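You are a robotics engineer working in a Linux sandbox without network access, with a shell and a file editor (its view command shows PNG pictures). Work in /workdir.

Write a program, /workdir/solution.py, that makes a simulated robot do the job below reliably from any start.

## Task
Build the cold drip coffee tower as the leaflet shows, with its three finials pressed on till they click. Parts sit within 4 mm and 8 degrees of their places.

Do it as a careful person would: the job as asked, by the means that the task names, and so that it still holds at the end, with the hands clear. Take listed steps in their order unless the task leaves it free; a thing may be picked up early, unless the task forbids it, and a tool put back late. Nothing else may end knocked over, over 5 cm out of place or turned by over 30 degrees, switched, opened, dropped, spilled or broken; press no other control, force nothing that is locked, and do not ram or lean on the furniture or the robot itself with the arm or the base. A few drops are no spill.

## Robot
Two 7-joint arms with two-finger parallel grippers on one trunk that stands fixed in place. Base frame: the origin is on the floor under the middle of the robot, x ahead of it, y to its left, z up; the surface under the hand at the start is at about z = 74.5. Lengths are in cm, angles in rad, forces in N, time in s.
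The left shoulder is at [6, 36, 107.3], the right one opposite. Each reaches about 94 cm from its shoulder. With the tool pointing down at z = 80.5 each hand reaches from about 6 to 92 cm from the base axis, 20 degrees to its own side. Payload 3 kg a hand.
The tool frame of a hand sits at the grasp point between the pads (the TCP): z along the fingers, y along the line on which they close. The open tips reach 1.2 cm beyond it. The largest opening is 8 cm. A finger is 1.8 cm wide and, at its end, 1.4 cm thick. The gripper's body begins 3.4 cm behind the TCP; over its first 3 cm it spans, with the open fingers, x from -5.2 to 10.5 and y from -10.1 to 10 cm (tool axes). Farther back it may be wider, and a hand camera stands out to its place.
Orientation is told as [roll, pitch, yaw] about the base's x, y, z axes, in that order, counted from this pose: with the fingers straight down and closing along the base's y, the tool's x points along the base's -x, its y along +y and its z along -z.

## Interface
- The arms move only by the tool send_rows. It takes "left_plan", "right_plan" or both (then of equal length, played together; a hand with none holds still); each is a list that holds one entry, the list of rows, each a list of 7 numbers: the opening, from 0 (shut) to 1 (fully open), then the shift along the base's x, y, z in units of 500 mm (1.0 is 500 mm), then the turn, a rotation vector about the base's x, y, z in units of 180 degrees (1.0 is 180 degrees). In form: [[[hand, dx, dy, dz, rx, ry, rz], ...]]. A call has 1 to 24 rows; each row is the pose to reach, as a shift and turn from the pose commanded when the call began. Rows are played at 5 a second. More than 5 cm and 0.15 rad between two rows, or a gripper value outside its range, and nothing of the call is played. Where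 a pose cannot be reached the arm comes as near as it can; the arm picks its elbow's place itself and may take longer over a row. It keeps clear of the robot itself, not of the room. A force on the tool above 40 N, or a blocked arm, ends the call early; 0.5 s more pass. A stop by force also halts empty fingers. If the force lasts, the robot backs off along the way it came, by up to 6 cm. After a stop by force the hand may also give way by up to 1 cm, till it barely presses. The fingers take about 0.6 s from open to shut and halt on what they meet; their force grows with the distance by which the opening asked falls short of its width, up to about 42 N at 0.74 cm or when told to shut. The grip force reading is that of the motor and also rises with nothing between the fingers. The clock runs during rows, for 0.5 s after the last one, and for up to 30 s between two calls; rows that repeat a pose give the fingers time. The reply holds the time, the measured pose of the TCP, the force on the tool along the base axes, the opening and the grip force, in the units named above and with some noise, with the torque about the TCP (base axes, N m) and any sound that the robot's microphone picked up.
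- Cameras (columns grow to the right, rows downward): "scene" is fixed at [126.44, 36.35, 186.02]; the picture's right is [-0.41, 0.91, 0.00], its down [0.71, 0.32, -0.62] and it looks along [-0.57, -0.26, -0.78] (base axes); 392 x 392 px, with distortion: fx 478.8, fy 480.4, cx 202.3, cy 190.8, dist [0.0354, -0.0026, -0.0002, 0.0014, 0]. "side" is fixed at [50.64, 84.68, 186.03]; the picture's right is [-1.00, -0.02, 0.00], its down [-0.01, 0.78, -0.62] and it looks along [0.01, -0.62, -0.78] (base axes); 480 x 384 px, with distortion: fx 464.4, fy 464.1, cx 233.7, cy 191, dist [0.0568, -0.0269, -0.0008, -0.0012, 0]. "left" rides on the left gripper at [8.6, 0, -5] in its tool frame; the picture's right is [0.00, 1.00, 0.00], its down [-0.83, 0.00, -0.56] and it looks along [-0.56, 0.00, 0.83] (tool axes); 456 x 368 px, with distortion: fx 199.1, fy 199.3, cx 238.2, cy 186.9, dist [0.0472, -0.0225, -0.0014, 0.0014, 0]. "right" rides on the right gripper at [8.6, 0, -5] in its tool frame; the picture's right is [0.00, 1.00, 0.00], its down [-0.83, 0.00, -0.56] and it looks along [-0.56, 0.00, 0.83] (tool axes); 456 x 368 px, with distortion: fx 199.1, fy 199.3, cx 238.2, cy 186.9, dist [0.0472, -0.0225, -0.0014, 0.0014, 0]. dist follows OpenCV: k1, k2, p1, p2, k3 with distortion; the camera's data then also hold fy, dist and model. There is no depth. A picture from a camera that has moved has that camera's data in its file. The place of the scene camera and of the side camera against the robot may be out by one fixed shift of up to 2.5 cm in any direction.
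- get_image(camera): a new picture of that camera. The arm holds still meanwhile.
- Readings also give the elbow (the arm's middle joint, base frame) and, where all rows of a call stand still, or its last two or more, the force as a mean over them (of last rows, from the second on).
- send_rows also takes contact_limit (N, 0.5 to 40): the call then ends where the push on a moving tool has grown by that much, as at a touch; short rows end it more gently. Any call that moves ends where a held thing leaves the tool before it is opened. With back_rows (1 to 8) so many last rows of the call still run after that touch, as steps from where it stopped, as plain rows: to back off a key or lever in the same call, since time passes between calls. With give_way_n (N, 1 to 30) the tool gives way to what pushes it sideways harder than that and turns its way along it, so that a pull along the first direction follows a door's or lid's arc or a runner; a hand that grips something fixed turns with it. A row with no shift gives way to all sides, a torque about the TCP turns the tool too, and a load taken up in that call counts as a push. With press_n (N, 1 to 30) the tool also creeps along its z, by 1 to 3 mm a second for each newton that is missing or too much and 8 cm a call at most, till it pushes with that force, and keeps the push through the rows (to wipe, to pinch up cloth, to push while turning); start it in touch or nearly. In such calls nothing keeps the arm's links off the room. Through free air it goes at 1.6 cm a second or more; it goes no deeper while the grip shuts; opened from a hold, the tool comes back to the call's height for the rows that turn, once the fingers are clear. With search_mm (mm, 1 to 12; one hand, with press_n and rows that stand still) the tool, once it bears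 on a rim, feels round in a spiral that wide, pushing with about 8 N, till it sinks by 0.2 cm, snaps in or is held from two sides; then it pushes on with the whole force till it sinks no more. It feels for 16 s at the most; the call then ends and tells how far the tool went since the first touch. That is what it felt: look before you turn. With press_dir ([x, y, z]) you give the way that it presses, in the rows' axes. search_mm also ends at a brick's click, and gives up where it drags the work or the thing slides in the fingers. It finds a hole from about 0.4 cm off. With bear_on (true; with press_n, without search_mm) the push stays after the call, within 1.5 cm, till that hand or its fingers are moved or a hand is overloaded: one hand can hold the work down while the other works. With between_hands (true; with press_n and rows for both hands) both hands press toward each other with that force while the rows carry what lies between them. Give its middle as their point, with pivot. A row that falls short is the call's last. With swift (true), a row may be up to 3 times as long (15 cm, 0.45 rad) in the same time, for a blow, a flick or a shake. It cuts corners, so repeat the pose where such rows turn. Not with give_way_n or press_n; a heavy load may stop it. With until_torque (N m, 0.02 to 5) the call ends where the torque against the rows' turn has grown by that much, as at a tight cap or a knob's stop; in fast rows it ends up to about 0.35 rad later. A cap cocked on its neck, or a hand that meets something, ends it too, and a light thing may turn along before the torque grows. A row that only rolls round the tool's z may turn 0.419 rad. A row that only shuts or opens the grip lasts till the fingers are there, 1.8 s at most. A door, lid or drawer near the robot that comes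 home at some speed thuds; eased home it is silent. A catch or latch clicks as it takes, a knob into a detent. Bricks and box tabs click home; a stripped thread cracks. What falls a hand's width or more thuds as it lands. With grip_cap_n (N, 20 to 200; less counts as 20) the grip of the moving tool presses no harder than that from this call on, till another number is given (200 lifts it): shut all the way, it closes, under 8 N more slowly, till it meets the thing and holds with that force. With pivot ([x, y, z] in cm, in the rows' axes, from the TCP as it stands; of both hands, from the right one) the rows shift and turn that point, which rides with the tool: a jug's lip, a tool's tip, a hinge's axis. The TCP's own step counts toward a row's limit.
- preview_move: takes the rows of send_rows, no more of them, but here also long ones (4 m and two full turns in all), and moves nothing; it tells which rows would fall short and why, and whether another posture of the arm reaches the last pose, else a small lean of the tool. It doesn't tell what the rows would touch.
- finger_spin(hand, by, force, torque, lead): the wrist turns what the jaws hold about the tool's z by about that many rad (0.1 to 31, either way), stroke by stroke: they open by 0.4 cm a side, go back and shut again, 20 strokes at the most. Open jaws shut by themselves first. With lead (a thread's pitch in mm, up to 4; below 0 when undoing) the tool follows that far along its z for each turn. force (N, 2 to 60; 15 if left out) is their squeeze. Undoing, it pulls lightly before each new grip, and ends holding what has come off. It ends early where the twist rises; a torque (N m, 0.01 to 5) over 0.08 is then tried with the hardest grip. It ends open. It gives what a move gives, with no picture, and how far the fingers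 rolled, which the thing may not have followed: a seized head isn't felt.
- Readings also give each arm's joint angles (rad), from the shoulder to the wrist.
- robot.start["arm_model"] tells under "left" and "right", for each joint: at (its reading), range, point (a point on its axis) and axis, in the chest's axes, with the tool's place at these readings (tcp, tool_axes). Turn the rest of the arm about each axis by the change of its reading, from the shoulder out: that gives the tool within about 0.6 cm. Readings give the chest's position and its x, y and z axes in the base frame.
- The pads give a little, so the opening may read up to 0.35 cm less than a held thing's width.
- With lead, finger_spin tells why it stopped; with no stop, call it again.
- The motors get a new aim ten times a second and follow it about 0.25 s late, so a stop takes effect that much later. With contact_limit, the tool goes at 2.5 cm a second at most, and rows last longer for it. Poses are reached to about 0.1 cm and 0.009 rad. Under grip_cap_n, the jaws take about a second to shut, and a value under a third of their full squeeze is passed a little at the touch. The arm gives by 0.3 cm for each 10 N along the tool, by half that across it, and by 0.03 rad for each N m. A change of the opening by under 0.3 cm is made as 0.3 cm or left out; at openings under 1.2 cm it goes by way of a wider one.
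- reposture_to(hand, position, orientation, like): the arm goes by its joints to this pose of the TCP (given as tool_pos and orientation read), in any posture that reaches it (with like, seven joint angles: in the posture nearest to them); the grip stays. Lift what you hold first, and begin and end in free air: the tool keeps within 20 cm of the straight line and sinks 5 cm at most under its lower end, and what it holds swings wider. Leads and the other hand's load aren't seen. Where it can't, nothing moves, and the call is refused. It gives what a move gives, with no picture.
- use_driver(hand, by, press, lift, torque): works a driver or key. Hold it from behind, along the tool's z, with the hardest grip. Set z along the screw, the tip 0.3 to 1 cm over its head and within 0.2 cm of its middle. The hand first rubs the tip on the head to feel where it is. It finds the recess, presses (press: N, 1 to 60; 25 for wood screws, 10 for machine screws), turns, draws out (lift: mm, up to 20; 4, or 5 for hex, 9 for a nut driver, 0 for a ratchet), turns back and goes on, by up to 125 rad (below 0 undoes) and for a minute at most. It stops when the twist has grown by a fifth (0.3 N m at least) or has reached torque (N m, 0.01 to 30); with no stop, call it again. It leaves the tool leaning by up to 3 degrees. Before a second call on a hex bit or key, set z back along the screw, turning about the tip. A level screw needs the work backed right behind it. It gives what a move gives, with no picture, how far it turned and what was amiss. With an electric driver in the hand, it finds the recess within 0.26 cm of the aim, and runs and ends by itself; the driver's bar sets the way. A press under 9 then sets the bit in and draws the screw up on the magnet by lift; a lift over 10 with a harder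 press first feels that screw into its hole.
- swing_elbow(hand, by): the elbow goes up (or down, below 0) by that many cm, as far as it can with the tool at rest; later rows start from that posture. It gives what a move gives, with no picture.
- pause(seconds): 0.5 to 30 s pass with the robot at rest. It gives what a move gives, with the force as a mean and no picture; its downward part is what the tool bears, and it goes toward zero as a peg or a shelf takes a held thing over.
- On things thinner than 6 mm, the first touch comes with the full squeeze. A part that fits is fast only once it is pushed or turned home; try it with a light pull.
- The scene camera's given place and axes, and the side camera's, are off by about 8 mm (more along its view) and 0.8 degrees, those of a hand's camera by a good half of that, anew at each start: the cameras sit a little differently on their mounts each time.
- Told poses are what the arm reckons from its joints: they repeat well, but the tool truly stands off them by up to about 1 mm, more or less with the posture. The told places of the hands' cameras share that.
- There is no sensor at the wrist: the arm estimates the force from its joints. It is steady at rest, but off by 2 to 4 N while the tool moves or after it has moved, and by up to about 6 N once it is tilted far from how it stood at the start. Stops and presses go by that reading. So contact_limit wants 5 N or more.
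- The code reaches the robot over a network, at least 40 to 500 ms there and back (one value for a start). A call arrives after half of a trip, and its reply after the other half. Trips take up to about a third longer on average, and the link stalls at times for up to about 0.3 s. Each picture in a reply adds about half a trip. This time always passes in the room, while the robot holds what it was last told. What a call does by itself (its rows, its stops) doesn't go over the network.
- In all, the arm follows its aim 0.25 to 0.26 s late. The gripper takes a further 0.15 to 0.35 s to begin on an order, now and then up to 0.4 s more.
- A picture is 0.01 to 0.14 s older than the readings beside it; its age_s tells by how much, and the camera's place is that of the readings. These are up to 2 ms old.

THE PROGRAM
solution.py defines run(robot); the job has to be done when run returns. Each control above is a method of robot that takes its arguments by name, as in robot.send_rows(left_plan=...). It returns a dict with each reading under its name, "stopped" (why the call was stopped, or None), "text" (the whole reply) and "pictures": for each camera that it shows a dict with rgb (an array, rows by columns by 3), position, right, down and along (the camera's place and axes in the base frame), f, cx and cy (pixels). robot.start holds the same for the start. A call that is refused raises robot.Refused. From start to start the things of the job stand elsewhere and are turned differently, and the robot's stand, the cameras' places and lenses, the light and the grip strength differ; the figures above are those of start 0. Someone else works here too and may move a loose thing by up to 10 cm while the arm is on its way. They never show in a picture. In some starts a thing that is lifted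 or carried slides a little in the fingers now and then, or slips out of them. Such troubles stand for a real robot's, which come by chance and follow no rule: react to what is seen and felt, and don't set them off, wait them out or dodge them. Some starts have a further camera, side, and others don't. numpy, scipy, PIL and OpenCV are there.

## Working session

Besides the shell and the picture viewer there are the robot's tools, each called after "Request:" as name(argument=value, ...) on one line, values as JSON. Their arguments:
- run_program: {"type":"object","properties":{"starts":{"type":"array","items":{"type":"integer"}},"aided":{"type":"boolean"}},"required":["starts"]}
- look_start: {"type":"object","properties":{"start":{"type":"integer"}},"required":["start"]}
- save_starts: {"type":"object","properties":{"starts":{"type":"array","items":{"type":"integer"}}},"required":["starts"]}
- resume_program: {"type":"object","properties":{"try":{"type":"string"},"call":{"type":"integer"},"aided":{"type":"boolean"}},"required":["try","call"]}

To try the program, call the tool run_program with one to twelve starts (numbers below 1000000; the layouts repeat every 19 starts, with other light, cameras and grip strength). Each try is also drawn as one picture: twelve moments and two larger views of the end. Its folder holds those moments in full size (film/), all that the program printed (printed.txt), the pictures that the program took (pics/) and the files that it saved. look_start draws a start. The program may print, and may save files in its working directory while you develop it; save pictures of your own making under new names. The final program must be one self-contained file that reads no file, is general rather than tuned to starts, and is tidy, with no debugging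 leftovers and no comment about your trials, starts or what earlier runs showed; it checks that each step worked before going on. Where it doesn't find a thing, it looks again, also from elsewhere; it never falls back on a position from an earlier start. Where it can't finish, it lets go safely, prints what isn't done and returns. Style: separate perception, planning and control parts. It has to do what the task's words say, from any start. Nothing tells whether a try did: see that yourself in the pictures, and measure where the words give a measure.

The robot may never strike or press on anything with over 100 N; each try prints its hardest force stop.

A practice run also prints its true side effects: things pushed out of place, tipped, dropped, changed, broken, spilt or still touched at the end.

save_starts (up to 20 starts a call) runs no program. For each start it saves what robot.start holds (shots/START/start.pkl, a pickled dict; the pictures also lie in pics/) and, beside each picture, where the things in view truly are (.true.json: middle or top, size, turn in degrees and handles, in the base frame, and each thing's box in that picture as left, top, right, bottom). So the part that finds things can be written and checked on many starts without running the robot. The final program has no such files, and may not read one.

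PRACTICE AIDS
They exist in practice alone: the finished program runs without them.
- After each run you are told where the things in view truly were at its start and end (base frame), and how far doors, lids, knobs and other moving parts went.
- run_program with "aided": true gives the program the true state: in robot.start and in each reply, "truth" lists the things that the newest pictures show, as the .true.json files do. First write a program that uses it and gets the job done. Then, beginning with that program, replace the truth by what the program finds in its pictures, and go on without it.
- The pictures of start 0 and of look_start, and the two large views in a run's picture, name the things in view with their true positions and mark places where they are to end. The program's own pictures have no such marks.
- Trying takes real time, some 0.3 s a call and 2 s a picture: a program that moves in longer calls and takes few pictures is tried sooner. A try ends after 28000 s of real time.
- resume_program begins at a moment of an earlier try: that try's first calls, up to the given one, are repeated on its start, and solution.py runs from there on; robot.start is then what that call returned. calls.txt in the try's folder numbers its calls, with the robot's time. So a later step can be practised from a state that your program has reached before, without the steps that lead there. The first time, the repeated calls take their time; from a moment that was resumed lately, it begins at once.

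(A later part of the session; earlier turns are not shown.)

```bash
cd /workdir && cat src/h_kin.py src/i_clear.py src/j_plan.py
```

```text
# ======================================================================================
# Planning
# ======================================================================================

# ---- Kinematics ----------------------------------------------------------------------

EASY_POSTURE = np.array([0.2, 0.0, 0.0, 2.1, 0.0, 1.15, -0.8])


class Chain:
    """The joints of one arm. All methods work on many postures at once."""

    def __init__(self, model, chest):
        self.zero = np.array(model["at"], float)
        self.limits = np.array(model["range"], float).T + [[0.06], [-0.06]]
        self.limits[0, 3] = 0.62  # the controller treats a straighter elbow as stretched
        self.points = to_world(chest, np.array(model["point"], float))
        self.axes = unit(model["axis"]) @ chest[:3, :3].T
        self.tool = chest @ make_pose(model["tcp"], Rotation.from_matrix(np.transpose(model["tool_axes"])).as_matrix())
        self.crosses = np.cross(np.eye(3), self.axes[:, None])
        self.shoulder = self.points[1]

    def forward(self, joints):
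        """The points and axes of the joints, and the tool's pose."""
        angles = (joints - self.zero)[..., None, None]
        turns = np.eye(3) + np.sin(angles) * self.crosses + (1 - np.cos(angles)) * (self.crosses @ self.crosses)
        links = make_pose(self.points - (turns @ self.points[..., None])[..., 0], turns)
        for k in range(1, 7):
            links[:, k] = links[:, k - 1] @ links[:, k]
        points = (links[..., :3, :3] @ self.points[..., None])[..., 0] + links[..., :3, 3]
        return points, (links[..., :3, :3] @ self.axes[..., None])[..., 0], links[:, 6] @ self.tool

    def solve(self, targets, joints, steps, ease=0.0):
        """Postures that reach the targets from the given ones, and whether they do."""
        for step in range(steps + 1):
            points, axes, tools = self.forward(joints)
            error = np.c_[(targets[:, :3, 3] - tools[:, :3, 3]) / 30,
                          rotvec(targets[:, :3, :3] @ tools[:, :3, :3].transpose(0, 2, 1))]
            if step == steps:
                return joints, np.linalg.norm(error, axis=1) < 0.012
            columns = np.concatenate([np.cross(axes, tools[:, None, :3, 3] - points) / 30, axes], 2)
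            drift = (ease if step < steps - 3 else 0) * (EASY_POSTURE - joints) * [0.15, 0, 1, 0, 0.1, 0, 0]
            error = error - (columns * drift[..., None]).sum(1)
            change = drift + (columns @ np.linalg.solve(columns.transpose(0, 2, 1) @ columns + 2e-3 * np.eye(6), error[..., None]))[..., 0]
            joints = np.clip(joints + change / np.maximum(1, np.abs(change).max(1, keepdims=True) / 0.5), *self.limits)

    def reach(self, targets):
        """Postures with the elbow up for targets anywhere, and whether they get there."""
        joints = np.tile(EASY_POSTURE, (len(targets), 1))
        _, axes, tools = self.forward(joints[:1])
        bearings = [np.arctan2(*(poses[:, 1::-1, 3] - self.shoulder[1::-1]).T) for poses in (targets, tools)]
        joints[:, 0] += (bearings[0] - bearings[1]) * axes[0, 0, 2]
        _, axes, tools = self.forward(joints)
        joints[:, 6] += twist_between(tools, targets) * np.sign(axes[0, 6] @ tools[0, :3, 2])
        return self.solve(targets, np.clip(joints, *self.limits), 14, ease=0.4)

    def follow(self, paths, joints):
        """The postures along paths of equal length, and whether each path can be followed."""
        track, able = [np.tile(joints, (len(paths), 1))], np.ones(len(paths), bool)
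        for poses in paths.transpose(1, 0, 2, 3):
            joints, reached = self.solve(poses, track[-1], 3)
            able &= reached
            track.append(joints)
        return np.stack(track[1:], 1), able

    def strain(self, joints):
        """How near the postures come to a joint's limit, a stretched arm or a straight wrist."""
        margin = np.minimum(joints - self.limits[0], self.limits[1] - joints)
        excess = np.concatenate([1 - margin / 0.35, (1.2 - joints[..., 3:4]) / 0.5, 1 - joints[..., 5:6] / 0.5,
                                 np.abs(joints[..., 4:5]) - 1.2], -1)
        return (np.maximum(excess, 0) ** 2).sum(-1)


def twist_between(start, end):
    """The turn about the tool's z that is left when its z has been swung from one pose to the other."""
    swung = swing(start[..., :3, 2], end[..., :3, 2]) @ start[..., :3, :3]
    return np.arctan2((swung[..., 1] * end[..., :3, 0]).sum(-1), (swung[..., 0] * end[..., :3, 0]).sum(-1))


def path_through(start, end, corners=(), laps=0, count=None, stride=4.0):
    """Poses along straight lines through the corners; the tool turns between the first corner and the last."""
    points = np.array([start[:3, 3], *corners, end[:3, 3]])
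    twist = twist_between(start, end) + 2 * np.pi * laps
    lean = rotvec(swing(start[:3, 2], end[:3, 2]))
    lengths = np.r_[0, np.cumsum(np.linalg.norm(np.diff(points, axis=0), axis=1) + 1e-3)]
    turned = np.interp(lengths, lengths[[1, -2] if len(corners) else [0, -1]], [0, 1])
    efforts = np.maximum(np.diff(lengths) / stride, np.diff(turned) * (abs(twist) + np.linalg.norm(lean)) / 0.13)
    marks = np.r_[0, np.cumsum(np.ceil(efforts))]
    rows = np.linspace(0, marks[-1], (count or int(marks[-1])) + 1)[1:]
    shares = np.interp(rows, marks, turned)[:, None]
    positions = np.stack([np.interp(rows, marks, points[:, k]) for k in range(3)], 1)
    return make_pose(positions, turn(shares * lean) @ start[:3, :3] @ turn(shares * twist * UP))


# ---- Keeping clear -------------------------------------------------------------------

FAR = 3.0  # gaps wider than this are all the same


def spheres(xs, ys, depths, radius):
    """A block of spheres in the tool's frame: x, y, z and radius. Depths count back from the TCP."""
    return lattice(xs, ys, -np.array(depths), [radius]).reshape(-1, 4)


HAND_BODY = np.concatenate([
    spheres([-1.0, 1.0], np.linspace(-9.3, 9.3, 12), [4.4], 1.35),  # palm
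    spheres([-1.1, 1.1], np.linspace(-8.3, 8.3, 6), [7.8], 2.6),
    spheres([0.0], [-8.5, 8.5], [11.0], 3.6),  # cable
    spheres([-3.9], [-2.4, 0, 2.4], [5.4, 7.0], 1.8),  # box opposite the camera
    spheres([9.0], [-0.9, 0.9], [6.5], 2.5),  # camera
    spheres([5.5], [0.0], [8.2], 2.0),
    np.c_[5.5 * heading(np.arange(8) * np.pi / 4) - 13.5 * UP, np.full(8, 3.6)],  # flange
    spheres([0.0], [0.0], [20.7], 6.5),
])


# The forearm bulges to one side of the wrist: how far back, how far along the sixth axis, radius.
FOREARM = np.array([(0, 0, 7), (0, 7.5, 7), (8, 6.5, 7), (16, 3, 7.5), (25, 0, 7.5)])


def finger_spheres(gap):
    return np.concatenate([block for side in (-1, 1) for block in (
        spheres([-0.7, 0, 0.7], side * (gap / 2 + np.array([0.2, 1.25])), [-1.0, -0.3, 0.4], 0.3),
        spheres([0.0], side * (gap / 2 + np.array([0.95, 1.3])), [1.3], 0.95),
        spheres([0.0], side * (gap / 2 + np.array([0.95, 1.8])), [2.6], 0.95))])


def hand_spheres(gap, load=None):
    """The hand at an opening, and the part in it."""
    blocks = [HAND_BODY, finger_spheres(gap)]
    if load:
        blocks.append(np.pad(load.skin(90), ((0, 0), (0, 1))))
    return np.concatenate(blocks)


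def gaps_to(points, radii, things, table_z):
    """For each set of spheres, its gap to the table and to each thing."""
    points, radii = points.astype(np.float32), np.asarray(radii, np.float32)
    low, high = (points - radii[:, None]).min(1), (points + radii[:, None]).max(1)
    gaps = np.full((len(points), 1 + len(things)), FAR)
    gaps[:, 0] = low[:, 2] - table_z
    for k, thing in enumerate(things, 1):
        near = np.linalg.norm(np.clip(thing.centre, low, high) - thing.centre, axis=1) < thing.reach + FAR
        if near.any():
            gaps[near, k] = (thing.distance(points[near]) - radii).min(1)
    return np.minimum(gaps, FAR)


def hand_gaps(tools, hand, things, table_z):
    return gaps_to(to_world(tools, hand[:, :3]), hand[:, 3], things, table_z)


def arm_gaps(chain, joints, things, table_z):
    """How far the forearm stays from all things, and from the robot's own trunk."""
    points, axes, _ = chain.forward(joints)
    forearm = points[:, 4:5] - FOREARM[:, :1] * axes[:, 4:5] + FOREARM[:, 1:2] * axes[:, 5:6]
    forearm = np.concatenate([forearm, points[:, 3:4]], 1)
    trunk = np.hypot(np.maximum(points[:, 4, 0] - 8, 0), np.maximum(np.abs(points[:, 4, 1]) - 12, 0)) - 10
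    return np.minimum(gaps_to(forearm, np.r_[FOREARM[:, 2], 8], things, table_z).min(1), trunk)


def posture_costs(chain, tools, things, table_z):
    """How awkward it is for an arm to reach each pose; infinite where it can't."""
    if not len(tools):
        return np.zeros(0)
    joints, able = chain.reach(tools)
    gaps = arm_gaps(chain, joints, things, table_z)
    across = np.maximum(0, -np.sign(chain.shoulder[1]) * tools[:, 1, 3])
    costs = 1.5 * chain.strain(joints) + 2 * np.exp(-gaps) + 0.06 * across + 0.03 * (joints[:, 6] - EASY_POSTURE[6]) ** 2
    return np.where(able & (gaps > 0) & (across < 26), costs, np.inf)


# ---- Paths ---------------------------------------------------------------------------

RISES = (0, 4, 9, 15, 22, 31)
CEILING = 134.0


def path_shapes(start, end, home):
    """Corners for paths that go up, across and down, straight or bent towards the arm's home."""
    for up, down in itertools.product(RISES, RISES):
        first, last = start + up * UP, end + down * UP
        slope = abs(first[2] - last[2])
        if max(first[2], last[2]) < max(CEILING, start[2] + 1, end[2] + 1) and (slope < 7 or 0 in (up, down) or up == 4):
            yield [first, last]
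            if np.linalg.norm((first - last)[:2]) > 15:
                middle = 0.35 * (first + last) + 0.3 * home
                yield [first, np.r_[middle[:2], max(first[2], last[2])], last]


def routes(chain, joints, start, end, hand, things, table_z, then=None):
    """Paths that keep the hand and the arm clear and from which the arm can go on, the best first."""
    home = chain.shoulder * [0, 0.7, 1] + 45 * EX
    twist = twist_between(start, end)
    shapes = [(corners, laps) for corners in path_shapes(start[:3, 3], end[:3, 3], home)
              for laps in ((0, -np.sign(twist)) if abs(twist) > 0.5 else (0,))]
    rough = np.array([path_through(start, end, corners, laps, 20) for corners, laps in shapes])
    onward = path_through(end, end if then is None else then, count=2)
    tracks, able = chain.follow(np.concatenate([rough, np.broadcast_to(onward, (len(rough), 2, 4, 4))], 1), joints)
    leeway = min(0.0, arm_gaps(chain, joints[None], things, table_z)[0] - 0.5)
    able &= arm_gaps(chain, tracks.reshape(-1, 7), things, table_z).reshape(len(rough), -1).min(1) > leeway
    strains = chain.strain(tracks)
    paths = {k: path_through(start, end, *shapes[k]) for k in np.flatnonzero(able)}
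    queue = sorted((len(path) + 5 * strains[k].max() + 10 * strains[k, -1], k, False) for k, path in paths.items())
    at_ends = hand_gaps(np.array([start, end]), hand, things, table_z)
    while queue:
        cost, k, rated = heapq.heappop(queue)
        if rated:
            yield paths[k]
            continue
        dense = path_through(start, end, *shapes[k], 2 * len(paths[k]))
        gaps = hand_gaps(dense, hand, things, table_z)
        away = [np.linalg.norm(dense[:, :3, 3] - pose[:3, 3], axis=1)[:, None] for pose in (start, end)]
        wanted = np.minimum(FAR, np.minimum(at_ends[0] + 0.25 * away[0], at_ends[1] + 0.25 * away[1]))
        if (gaps > np.minimum(wanted - 0.4, 0.4)).all():
            heapq.heappush(queue, (cost + 4 * (np.maximum(wanted - gaps, 0).max(1) ** 2).sum(), k, True))


# ---- Places to look from ---------------------------------------------------------------

def viewpoints(chain, axes, targets, hand, load, bench, count, earlier=()):
    """Tool poses with these axes from which the camera sees the targets well and from different sides."""
    camera, centre = axes @ CAMERA_IN_TOOL[:3, :3], targets.mean(0)
    rays = unit(lattice(np.linspace(-0.6, 0.6, 5), [-0.6, -0.35, -0.1, 0.12], [1.0]).reshape(-1, 3)) @ camera.T
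    eyes = (centre - np.multiply.outer([12.0, 15, 18, 22, 26, 31, 37], rays)).reshape(-1, 3)
    tools = make_pose(eyes - axes @ CAMERA_IN_TOOL[:3, 3], axes)
    free = hand_gaps(tools, hand, bench.obstacles(), bench.height).min(1) > 2
    eyes, tools = eyes[free], tools[free]
    costs = posture_costs(chain, tools, bench.obstacles(), bench.height)
    values = np.zeros(len(eyes))
    for k in np.flatnonzero(costs < 6):
        local = (targets - eyes[k]) @ camera
        across, down = local[:, :2].T / np.maximum(local[:, 2], 0.1)
        screens = bench.things() + ([Part(load.kind, tools[k] @ load.pose)] if load else [])
        shown = (np.abs(across) < 1.05) & (down > -0.86) & (down < 0.27) & ~hidden(targets, eyes[k], screens)
        values[k] = shown.mean() ** 1.5 / np.linalg.norm(eyes[k] - centre) / (1 + 0.2 * costs[k])
    chosen, used = [], list(earlier)
    while len(chosen) < count and values.any():
        parallax = [angle_between(unit(eyes - centre), unit(eye - centre)) for eye in used]
        best = np.argmax(values * np.min([np.full(len(eyes), 0.75)] + parallax, 0))
        chosen.append(tools[best])
        used.append(eyes[best])
        values[best] = 0
    return chosen


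# ---- Grips and moves -----------------------------------------------------------------

LIFT = 4.0  # how far a part is raised straight up from where it was
DECK_SPAN = 5.8  # from the hole in a deck's middle to its rim


def open_gap(kind):
    """The opening with which the hand comes to a part and leaves it."""
    return 7.2 if kind is DECK else min(8.0, kind.grips[0][1] + 2.0)


def grip_width(kind):
    return DECK_SPAN if kind is DECK else kind.grips[0][1]


@functools.lru_cache(maxsize=None)
def grips_of(kind):
    """The ways to hold a part, as poses of the tool in the part's frame, and their costs."""
    if kind is DECK:
        grips = [make_pose(4.85 * heading(np.pi / 3) + height * UP, tool_axes(np.pi / 3 + quarter))
                 for height in (0.65, 1.35) for quarter in (-np.pi / 2, np.pi / 2)]
        return np.array(grips), np.array([0, 0, 1, 1.0])
    grips, costs = [], []
    for (rank, (height, width)), slant, back in itertools.product(enumerate(kind.grips), range(-165, 181, 15), (0, 0.45, 0.7)):
        axes = tool_axes(0, np.radians(slant))
        grip = make_pose(height * UP - back * axes[:, 2], axes)
        hand = np.concatenate([HAND_BODY, finger_spheres(width + 0.3), finger_spheres(open_gap(kind))])
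        skin = to_local(grip, kind.skin)
        on_palm = (np.abs(skin[:, 0]) < 2.2) & (skin[:, 2] < -3.15)
        if (kind.distance(to_world(grip, hand[:, :3])) - hand[:, 3]).min() > -0.12 and not on_palm.any():
            grips.append(grip)
            costs.append(0.3 * rank + 0.8 * back + 0.3 * (slant != 0))
    return np.array(grips), np.array(costs)


def spins_of(kind, pose):
    """The poses in which a part takes up the same space as in this one."""
    if kind.keyed:
        return pose @ spun(np.arange(3) * 2 * np.pi / 3)
    level = np.arctan2(pose[2, 1], pose[2, 0]) if abs(pose[2, 2]) < 0.999 else -np.arctan2(pose[1, 0], pose[0, 0])
    return pose @ spun(level + np.arange(24) * np.pi / 12)


def rate_grips(kind, grips, pose, things, table_z, chains):
    """The tool's pose for each grip and spin of a part, and its cost for each arm."""
    tools = spins_of(kind, pose) @ grips[:, None]
    flat, hand = tools.reshape(-1, 4, 4), hand_spheres(open_gap(kind))
    lean = angle_between(flat[:, :3, 2], -UP)
    chosen = np.flatnonzero(lean < 1.65)
    chosen = chosen[hand_gaps(flat[chosen], hand, [], table_z)[:, 0] > 0]
    gaps = hand_gaps(flat[chosen], hand, things, table_z)
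    chosen, gaps = chosen[gaps.min(1) > 0], gaps[gaps.min(1) > 0]
    for shift in (LIFT * UP, -LIFT * flat[:, :3, 2]):
        gaps = np.minimum(gaps, hand_gaps(shifted(flat, shift)[chosen], hand, things, table_z))
        chosen, gaps = chosen[gaps.min(1) > 0], gaps[gaps.min(1) > 0]
    plain = 0.8 * lean[chosen] + 0.6 * lean[chosen] ** 2 + (1.5 * np.exp(-gaps / 0.4) + 0.5 * np.exp(-gaps)).sum(1)
    costs = np.full((len(chains), len(flat)), np.inf)
    for row, chain in zip(costs, chains):
        row[chosen] = plain + posture_costs(chain, flat[chosen], things, table_z)
    return tools, costs.reshape(len(chains), *tools.shape[:2])


def retreat_of(kind, grip):
    """How far the hand has to draw back from a grip till the fingertips are well clear of the part."""
    return 3.2 - min(to_local(grip, kind.skin)[:, 2].min(), 0)


def drawn_back(tool, distance):
    return shifted(tool, -distance * tool[:3, 2])


@dataclass
class Move:
    """One pick and place."""
    cost: float = np.inf
    arm: int = 0
    take: np.ndarray = None  # the tool's pose at the pick
    goal: np.ndarray = None  # the part's pose at the end
    seat: Seat = None  # None where the part is only put by


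class Planner:
    """Finds the moves that bring a part into the tower, among the things that stand round it."""

    FAIR_COST = 9.0

    def __init__(self, part, seats, tower, bench, chains, favour, coming=()):
        """The favour is a cost for each arm; the things that are coming will stand there when the part goes in."""
        self.part, self.tower, self.bench, self.chains = part, tower, bench, chains
        self.things = bench.obstacles(part)
        self.grips, self.grip_costs = grips_of(part.kind)
        self.later = self.things + list(coming)
        self.tools, self.takes = self.rate(part.pose, self.things)
        self.takes = self.takes + self.grip_costs[:, None] + np.asarray(favour)[:, None, None]
        self.puts = {seat: self.rate(tower.goal(seat), self.later)[1].min(2) for seat in seats}

    def rate(self, pose, things):
        return rate_grips(self.part.kind, self.grips, pose, things, self.bench.height, self.chains)

    def move_to(self, goal, puts, seat=None):
        """The cheapest way to a goal, given what each grip costs there."""
        totals = self.takes + puts[..., None]
        arm, grip, spin = np.unravel_index(np.argmin(totals), totals.shape)
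        return Move(totals[arm, grip, spin], arm, self.tools[grip, spin], goal, seat)

    def direct(self):
        moves = [self.move_to(self.tower.goal(seat), puts, seat) for seat, puts in self.puts.items()]
        return min(moves, key=lambda move: move.cost)

    def onward_cost(self, pose):
        """What it will cost to bring the part into the tower from a pose."""
        takes = self.rate(pose, self.later)[1].min(2) + self.grip_costs
        return min((takes + puts).min() for puts in self.puts.values())

    def free_spots(self, count):
        """Bare places within easy reach, with room for the hand, not far from the part."""
        bare = self.bench.bare[self.tower.distance(self.bench.bare) > 20]
        room = np.full(len(bare), 14.0)
        for thing in self.bench.stands + self.bench.things(self.part):
            room = np.minimum(room, np.min([thing.distance(bare + UP * height) + spare
                                            for height, spare in ((1, 4), (6, 0), (12, 0))], 0))
        stretch = np.abs(np.hypot(bare[:, 0] - 6, np.abs(bare[:, 1]) - 36) - 47)
        values = room - 0.25 * np.maximum(stretch - 10, 0) - 0.07 * np.linalg.norm(bare - self.part.centre, axis=1)
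        values[room < self.part.reach + 5] = -np.inf
        for _ in range(count):
            if len(bare) and np.isfinite(values.max()):
                spot = bare[np.argmax(values)]
                values[np.linalg.norm(bare - spot, axis=1) < 14] = -np.inf
                yield spot

    def rest_poses(self, spot):
        """How the part may be let go at a spot: the pose, the pose it will settle in, and a cost."""
        kind, headings = self.part.kind, heading(np.arange(8) * np.pi / 4)
        choices = [] if kind in (GROUNDS_GLASS, FLASK) else [(UP, UP, 0)]
        if kind in (GROUNDS_GLASS, FLASK, FINIAL, SHORT_POST, LONG_POST):
            choices += [(level, level, 1) for level in headings]
        if kind is FINIAL:
            choices += [(unit(level - 0.3 * UP), level, 2) for level in headings]
            choices += [(unit(UP + 0.3 * level), UP, 1.5) for level in headings]
        for axis, settled, cost in choices:
            yield *[pose_from(kind, spot + kind.rest_height(a) * UP, a) for a in (axis, settled)], cost

    def by_way_of_a_rest(self):
        """The move to a place from which the part goes in more easily; the cost includes going on from there."""
        best = Move()
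        for spot in self.free_spots(4):
            for pose, settled, cost in self.rest_poses(spot):
                move = self.move_to(pose, self.rate(pose, self.things)[1].min(2))
                if move.cost + cost < best.cost:
                    move.cost += cost + min(self.onward_cost(settled), 30)
                    best = min(best, move, key=lambda move: move.cost)
                if best.cost < 1.3 * self.FAIR_COST:
                    return best
            if best.cost < 2 * self.FAIR_COST:
                break
        return best

    def best(self):
        move = self.direct()
        if move.cost < self.FAIR_COST or not np.isfinite(self.takes).any():
            return move
        return min(move, self.by_way_of_a_rest(), key=lambda move: move.cost)


def placements(load, goal, tool, chain, things, table_z):
    """The tool poses that bring a held part to a goal, the best first."""
    tools, costs = rate_grips(load.kind, inverse(load.pose)[None], goal, things, table_z, [chain])
    tools, costs = tools[0], costs[0, 0] + 0.1 * np.abs(twist_between(tool, tools[0]))
    return [tools[k] for k in np.argsort(costs) if np.isfinite(costs[k])]


def aligned(load, goal, tool):
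    """The tool pose nearest to the given one that puts the held part at the goal."""
    axes = swing((tool @ load.pose)[:3, 2], goal[:3, 2]) @ (tool @ load.pose)[:3, :3]
    if load.kind.keyed:
        axes = max(spins_of(load.kind, goal)[:, :3, :3], key=lambda other: np.trace(other.T @ axes))
    return make_pose(goal[:3, 3], axes) @ inverse(load.pose)
```

```bash
cd /workdir && cat src/k_arm.py; sed -n 1,250p src/l_build.py
```

```text
# ======================================================================================
# Control
# ======================================================================================

class Mishap(Exception):
    """Something went otherwise than planned; the step may be tried again."""


class Arm:
    """One arm with its gripper and its camera."""

    WIDEST, EMPTY = 8.0, 0.45

    def __init__(self, robot, side):
        self.robot, self.side, self.sign = robot, side, 1 if side == "left" else -1
        chest = make_pose(robot.start["chest position"], np.transpose(robot.start["chest axes"]))
        self.chain = Chain(robot.start["arm_model"][side], chest)
        self.mount = np.eye(4)  # how the camera sits against its told place
        self.offset = np.zeros(3)  # from the tool's reading to its place as the camera's data give it
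        self.opening, self.snaps = 1.0, 0
        self.load = None  # the part in the hand, with its pose in the tool's frame
        self.read(robot.start)

    def read(self, reply):
        axes = Rotation.from_euler("xyz", reply[f"{self.side}_orientation"]).as_matrix() @ TOOL_DOWN
        self.pose = make_pose(reply[f"{self.side}_tool_pos"] + self.offset, axes)
        self.joints = np.array(reply[f"{self.side}_joint angles"])
        self.gap = reply[f"{self.side}_finger_gap"]
        self.snaps += any(line.startswith("heard") and ("snap" in line or "click" in line)
                          for line in reply["text"].splitlines())
        return reply["stopped"]

    def held(self):
        return Part(self.load.kind, self.pose @ self.load.pose)

    def rows(self, path, origin):
        """The rows for a path; their turns run on smoothly past half a turn."""
        turns = rotvec(path[:, :3, :3] @ origin[:3, :3].T)
        for k in range(1, len(turns)):
            same = turns[k] + 2 * np.pi * np.outer([0, -1, 1], unit(turns[k]))
            turns[k] = same[np.argmin(np.linalg.norm(same - turns[k - 1], axis=1))]
        return np.c_[np.full(len(path), self.opening), (path[:, :3, 3] - origin[:3, 3]) / 50, turns / np.pi]

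    def send(self, rows, **options):
        """Plays rows and tells why they were stopped, if they were."""
        stopped = self.read(self.robot.send_rows(**{f"{self.side}_plan": [np.asarray(rows).tolist()]}, **options))
        if self.load and (self.gap < self.EMPTY or "left the tool" in (stopped or "")):
            raise Mishap(f"the {self.load.kind.name} slipped out of the {self.side} hand")
        return stopped

    def stand(self, count=1, **options):
        return self.send([[self.opening, 0, 0, 0, 0, 0, 0]] * count, **options)

    def play(self, path, **options):
        origin = self.pose
        while len(path):
            rows = self.rows(path[:23], origin)
            steps = np.pi * np.linalg.norm(np.diff(rows[:, 4:], axis=0), axis=1)
            count = 1 + int(np.argmax(np.r_[(steps > 0.148) | (np.linalg.norm(rows[1:, 4:], axis=1) > 0.97), True]))
            stopped = self.send(np.r_[rows[:count], rows[count - 1:count]], **options)
            if stopped:
                return stopped
            origin, path = path[count - 1], path[count:]
        return None

    def go(self, pose, stride=4.0, **options):
        """Goes straight to a pose, by the stride in each row."""
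        return self.play(path_through(self.pose, pose, stride=stride), **options)

    def is_at(self, pose, within=0.5):
        return (np.linalg.norm(self.pose[:3, 3] - pose[:3, 3]) < within
                and np.linalg.norm(rotvec(self.pose[:3, :3] @ pose[:3, :3].T)) < within / 10)

    def can_follow(self, path):
        few = path[np.unique(np.linspace(0, len(path) - 1, 24).round().astype(int))]
        try:
            reply = self.robot.preview_move(**{f"{self.side}_plan": [self.rows(few, self.pose).tolist()]})
        except self.robot.Refused:
            return False
        return "fall short" not in reply["text"]

    def set_gap(self, gap):
        if self.opening != gap / self.WIDEST:
            self.opening = gap / self.WIDEST
            self.stand()

    def raise_elbow(self):
        """The elbow sags as the hand turns to and fro; this brings it back up while the tool stays."""
        easy, able = self.chain.solve(self.chain.forward(self.joints[None])[2], self.joints[None], 10, ease=0.4)
        high, now = self.chain.forward(np.r_[easy, [self.joints]])[0][:, 3, 2]
        if able[0] and high > now + 1.5:
            self.read(self.robot.swing_elbow(hand=self.side, by=float(high - now)))

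    def reposture(self, pose):
        """Goes to a pose by the joints, into an easy posture."""
        orientation = Rotation.from_matrix(pose[:3, :3] @ TOOL_DOWN).as_euler("xyz")
        like = self.chain.reach(pose[None])[0][0]
        self.read(self.robot.reposture_to(hand=self.side, position=pose[:3, 3].tolist(),
                                          orientation=orientation.tolist(), like=like.tolist()))

    def look(self):
        picture = self.robot.get_image(camera=self.side)["pictures"][self.side]
        view = View(picture, self.mount, self.gap, self.load)
        self.offset = self.offset + view.tool[:3, 3] - self.pose[:3, 3]
        self.pose = view.tool
        return view


NOMINAL_TABLE = 74.5
TOUCH = 6.0  # the push at which a feeling move ends
STRAY = 10.0  # how far someone else may move a thing
SURVEY_HEIGHT = 33.5
SURVEY_POSES = [(58, 10, 0, 10), (36, 10, 0, 5), (36, 42, 0, 5), (58, 45, 0, 10), (62, 55, -80, 0), (70, 32, -150, 0),
                (45, 50, -70, 10), (45, 8, 60, 5), (66, 12, 50, 15)]  # x, y, yaw and pitch of the left hand


class Builder:
    """Takes the leaflet's steps one by one, and keeps track of where everything is."""

    def __init__(self, robot):
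        self.robot = robot
        self.arms = [Arm(robot, "left"), Arm(robot, "right")]
        self.bench, self.tower, self.active = Bench(NOMINAL_TABLE), None, None
        self.missing = []  # parts that have gone, where they were last
        self.reachable = []  # parts that the tower won't keep the hands from

    # ---- Getting about ---------------------------------------------------------------

    def travel(self, arm, end, then=None):
        """Goes to a pose by a clear path, such that the arm can go on straight to another."""
        arm.raise_elbow()
        hand = hand_spheres(arm.gap, arm.load)
        paths = routes(arm.chain, arm.joints, arm.pose, end, hand, self.bench.obstacles(), self.bench.height, then)
        for path in itertools.islice(paths, 4):
            if arm.can_follow(path if then is None else np.r_[path, [then]]):
                stopped = arm.play(path)
                if stopped or not arm.is_at(end):
                    raise Mishap(f"the {arm.side} arm was held up: {stopped}")
                return True
        return False

    def rise(self, arm, height):
        """Takes the whole hand above a height, straight up or drawn back first."""
        hand = hand_spheres(arm.gap, arm.load)
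        lack = -hand_gaps(arm.pose[None], hand, [], height)[0, 0]
        return lack < 0.5 or any(self.travel(arm, shifted(drawn_back(arm.pose, back), lack * UP)) for back in (0, 4, 9))

    @contextlib.contextmanager
    def wary_of(self, arm, *hazes):
        """Lifts the hand above spaces in which something may be, and keeps the hands out of them meanwhile."""
        hand = hand_spheres(arm.gap, arm.load)
        gaps = hand_gaps(arm.pose[None], hand, hazes, self.bench.height)[0, 1:]
        if gaps.min() < 0:
            self.rise(arm, max(space.pose[2, 3] for space, gap in zip(hazes, gaps) if gap < 0) + 1)
        self.bench.hazes = list(hazes)
        try:
            yield
        finally:
            self.bench.hazes = []

    def park(self, arm):
        pose = make_pose([32, 52 * arm.sign, self.bench.height + 37.5], TOOL_DOWN)
        if not arm.is_at(pose) and not self.travel(arm, pose):
            if not self.rise(arm, self.bench.height + 44):
                raise Mishap(f"the {arm.side} arm finds no way back")
            arm.reposture(shifted(pose, 10 * UP))
            arm.go(pose)
        if np.abs(arm.joints - arm.chain.reach(pose[None])[0][0]).max() > 0.6:
            arm.reposture(pose)

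    def use(self, arm):
        """Only one arm works at a time; the other waits at its side."""
        if self.active is not arm:
            self.park(self.arms[arm is self.arms[0]])
            self.active = arm
        return arm

    def arm_for(self, point):
        return self.use(self.active if self.active and abs(point[1]) < 8 else self.arms[int(point[1] < 0)])

    # ---- Looking ---------------------------------------------------------------------

    def look_at(self, arm, targets, count, choices=(), earlier=()):
        """Pictures of some points from several sides, with the first of the tool's axes that will do."""
        hand, views = hand_spheres(arm.gap, arm.load), []
        for axes in [*choices] if arm.load else [*choices, *[tool_axes(yaw) for yaw in (0, 1.2, -1.2, 2.2, -2.2)]]:
            tools = viewpoints(arm.chain, axes, targets, hand, arm.load, self.bench, count - len(views),
                               [view.eye for view in [*earlier, *views]])
            views += [arm.look() for tool in tools[::-1] if self.travel(arm, tool)]
            if len(views) == count:
                break
        return views

    def look_round(self, arm, centre):
        """Pictures of the table round a place."""
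        around = lattice(*[np.linspace(-13, 13, 5)] * 2, [0]).reshape(-1, 3)
        return self.look_at(arm, np.r_[centre[:2], self.bench.height + 3] + around, 4, [arm.pose[:3, :3]] * bool(arm.load))

    def sweep(self, arm, shift=0 * UP):
        """Pictures of the arm's half of the table from above."""
        views = []
        for x, y, yaw, pitch in SURVEY_POSES:
            pose = make_pose([x, y * arm.sign, self.bench.height + SURVEY_HEIGHT] + shift,
                             tool_axes(np.radians(yaw) * arm.sign, np.radians(pitch)))
            poses = shifted(pose, np.outer([0, 6, 12], UP))
            clear = hand_gaps(poses, hand_spheres(arm.WIDEST), self.bench.obstacles(), self.bench.height).min(1) > 2.5
            if clear.any() and self.travel(self.use(arm), poses[clear][0]):
                arm.set_gap(arm.WIDEST)
                views.append(arm.look())
        return views

    def survey(self):
        """Finds how the cameras sit, and what is on the table."""
        for arm in self.arms:
            arm.go(shifted(arm.pose, max(0, NOMINAL_TABLE + SURVEY_HEIGHT - arm.pose[2, 3]) * UP))
        views, heights = [], []
        for arm in self.arms:
            own = self.sweep(arm)
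            arm.mount, height = calibrate(own, NOMINAL_TABLE)
            views += own
            heights.append(height)
        self.bench = survey_bench(views, float(np.mean(heights)))

    def known(self, kind):
        return [part for part in self.bench.parts if part.kind is kind]

    def loose(self, kind=None):
        fixed = self.tower.parts() if self.tower else []
        return [part for part in self.bench.parts if kind in (None, part.kind) and part not in fixed]

    def lacking(self):
        return {kind: count - len(self.known(kind)) for kind, count in CONTENTS.items() if len(self.known(kind)) < count}

    def lose(self, part):
        if part in self.bench.parts:
            self.bench.parts.remove(part)
        self.missing.append(part)

    def note_gone(self, views, *but):
        """Takes note of the loose parts that these views no longer show."""
        gone = [part for part in self.loose() if part not in but and is_gone(part, views, self.bench)]
        for part in gone:
            self.lose(part)
        return gone

    def search_near(self, part):
        """Looks round the place where a part was last."""
        views = self.look_round(self.arm_for(part.centre), part.centre)
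        self.note_gone(views)
        low, high = part.centre[:2] - part.reach - 18, part.centre[:2] + part.reach + 18
        self.bench.parts += find_parts(self.lacking(), views, self.bench, self.bench.things(), low, high)

    def search_table(self):
        """Looks over the whole table for the parts that are lacking, from other places than before."""
        shift = np.r_[RANDOM.uniform(-5, 5, 2), 0]
        views = [view for arm in self.arms for view in self.sweep(arm, shift)]
        self.note_gone(views)
        low, high = self.bench.outline.min(0), self.bench.outline.max(0)
        self.bench.parts += find_parts(self.lacking(), views, self.bench, self.bench.things(), low, high)
        self.missing = []

    def catch_up(self):
        """Looks for the parts that have gone, before a hand comes near the table again."""
        while self.missing:
            with self.wary_of(self.active, *[haze(part.centre, 18, self.bench.height + 15) for part in self.missing]):
                part = self.missing[0]
                self.search_near(part)
                self.missing = [other for other in self.missing[1:] if other.kind in self.lacking()]
                if part.kind in self.lacking():
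                    self.search_table()

    def inspect(self, arm, part, choices=()):
        """Takes close pictures of a part, and corrects its pose."""
        with self.wary_of(arm, haze(part.centre, part.kind.radius + STRAY, part.skin(200)[:, 2].max() - 1)):
            views = self.look_at(arm, part.skin(), 2 if part.kind in (SHORT_POST, LONG_POST, DECK) else 3, choices)
        if len(views) < 2:
            raise Mishap(f"the {arm.side} hand gets no view of the {part.kind.name}")
        found = find_again(part, views, self.bench)
        if found is None:
            self.lose(part)
            raise Mishap(f"the {part.kind.name} is not where it was")
        part.pose, part.score = found.pose, found.score
        if self.note_gone(views, part):
            raise Mishap(f"the {self.missing[0].kind.name} has been moved")
        return views

    def confirm(self, part, views):
        """Checks that the newest view shows the part where the others did, and refines its pose."""
        things = self.bench.things(part)
        motion, share = fit_parts([part], views[-1:], things, spring([0.3, 0.3, 0.02], 0.01))
        drift = np.linalg.norm(to_world(motion, part.centre[None])[0] - part.centre)
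        if drift > 0.4 or share < 0.25 or is_gone(part, views[-1:], self.bench):
            raise Mishap(f"the {part.kind.name} has shifted")
        motion, _ = fit_parts([part], views, things, spring(0.2, 0.05), FINE)
        part.pose = levelled(Part(part.kind, motion @ part.pose), views, things).pose

    def follow_tower(self, arm, guides, views):
        """Corrects the tower's place from the views. If they don't show it there, finds it anew and says so."""
        if fit_tower(self.tower, guides, views, self.bench):
            return True
        foot = self.tower.foot.part
        top = max(part.pose[2, 3] + part.kind.height for part in self.tower.parts())
        with self.wary_of(arm, haze(foot.centre, BASE.radius + STRAY, top)):
            views = self.look_round(arm, foot.centre)
        if not (views and find_tower(self.tower, views, self.bench)):
            raise Mishap("the tower is not where it was")
        return False

    # ---- Picking and placing ---------------------------------------------------------

    def planner(self, part, seats, coming=()):
        favour = [0 if arm is self.active else 0.3 for arm in self.arms]
        return Planner(part, seats, self.tower, self.bench, [arm.chain for arm in self.arms], favour, coming)

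    def pick(self, arm, part, take, views):
        kind, grip = part.kind, inverse(part.pose) @ take
        retreat = retreat_of(kind, grip)
        arm.set_gap(min(open_gap(kind), arm.opening * arm.WIDEST))
        if not self.travel(arm, drawn_back(take, retreat), take):
            raise Mishap(f"the {arm.side} arm finds no way to the {kind.name}")
        arm.set_gap(open_gap(kind))
        try:
            views = [*views, arm.look()]
            self.confirm(part, views)
            take = part.pose @ grip
            if not arm.is_at(drawn_back(take, retreat), 0.15):
                arm.go(drawn_back(take, retreat))
            arm.go(take, 0.45, contact_limit=TOUCH + 1)
            if not arm.is_at(take, 0.3):
                raise Mishap(f"the fingers met something at the {kind.name}")
            views.append(arm.look())
            self.confirm(part, views)
            arm.set_gap(0)
            if abs(arm.gap - grip_width(kind) + 0.1) > 0.45:
                raise Mishap(f"the fingers closed to {arm.gap} cm on the {kind.name}")
        except Mishap:
            arm.set_gap(open_gap(kind))
            arm.go(drawn_back(take, retreat), 1.5)
            raise
        arm.load = squared_up(Part(kind, inverse(views[-1].tool) @ part.pose))
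        self.bench.parts.remove(part)
        arm.go(shifted(arm.pose, LIFT * UP), 1.0)
        self.leave_stand(part)

    def leave_stand(self, part):
        """Posts come on pegs and decks on battens, which stay behind."""
        floor = self.bench.floor(part.centre)
        if part.kind in STANDS and part.axis[2] > 0.99 and floor > self.bench.height:
            self.bench.stands.append(Part(STANDS[part.kind], make_pose(np.r_[part.centre[:2], floor])))

    def carry(self, arm, goal, above, targets=None):
        """Brings the load over its goal, with pictures of the targets on the way. Gives the pictures."""
        views = []
        for tool in placements(arm.load, goal, arm.pose, arm.chain, self.bench.obstacles(), self.bench.height)[:8]:
            if targets is not None and len(views) < 2:
                views += self.look_at(arm, targets, 2, [tool[:3, :3]], views)
            if self.travel(arm, shifted(tool, above * UP), tool):
                views.append(arm.look())
```

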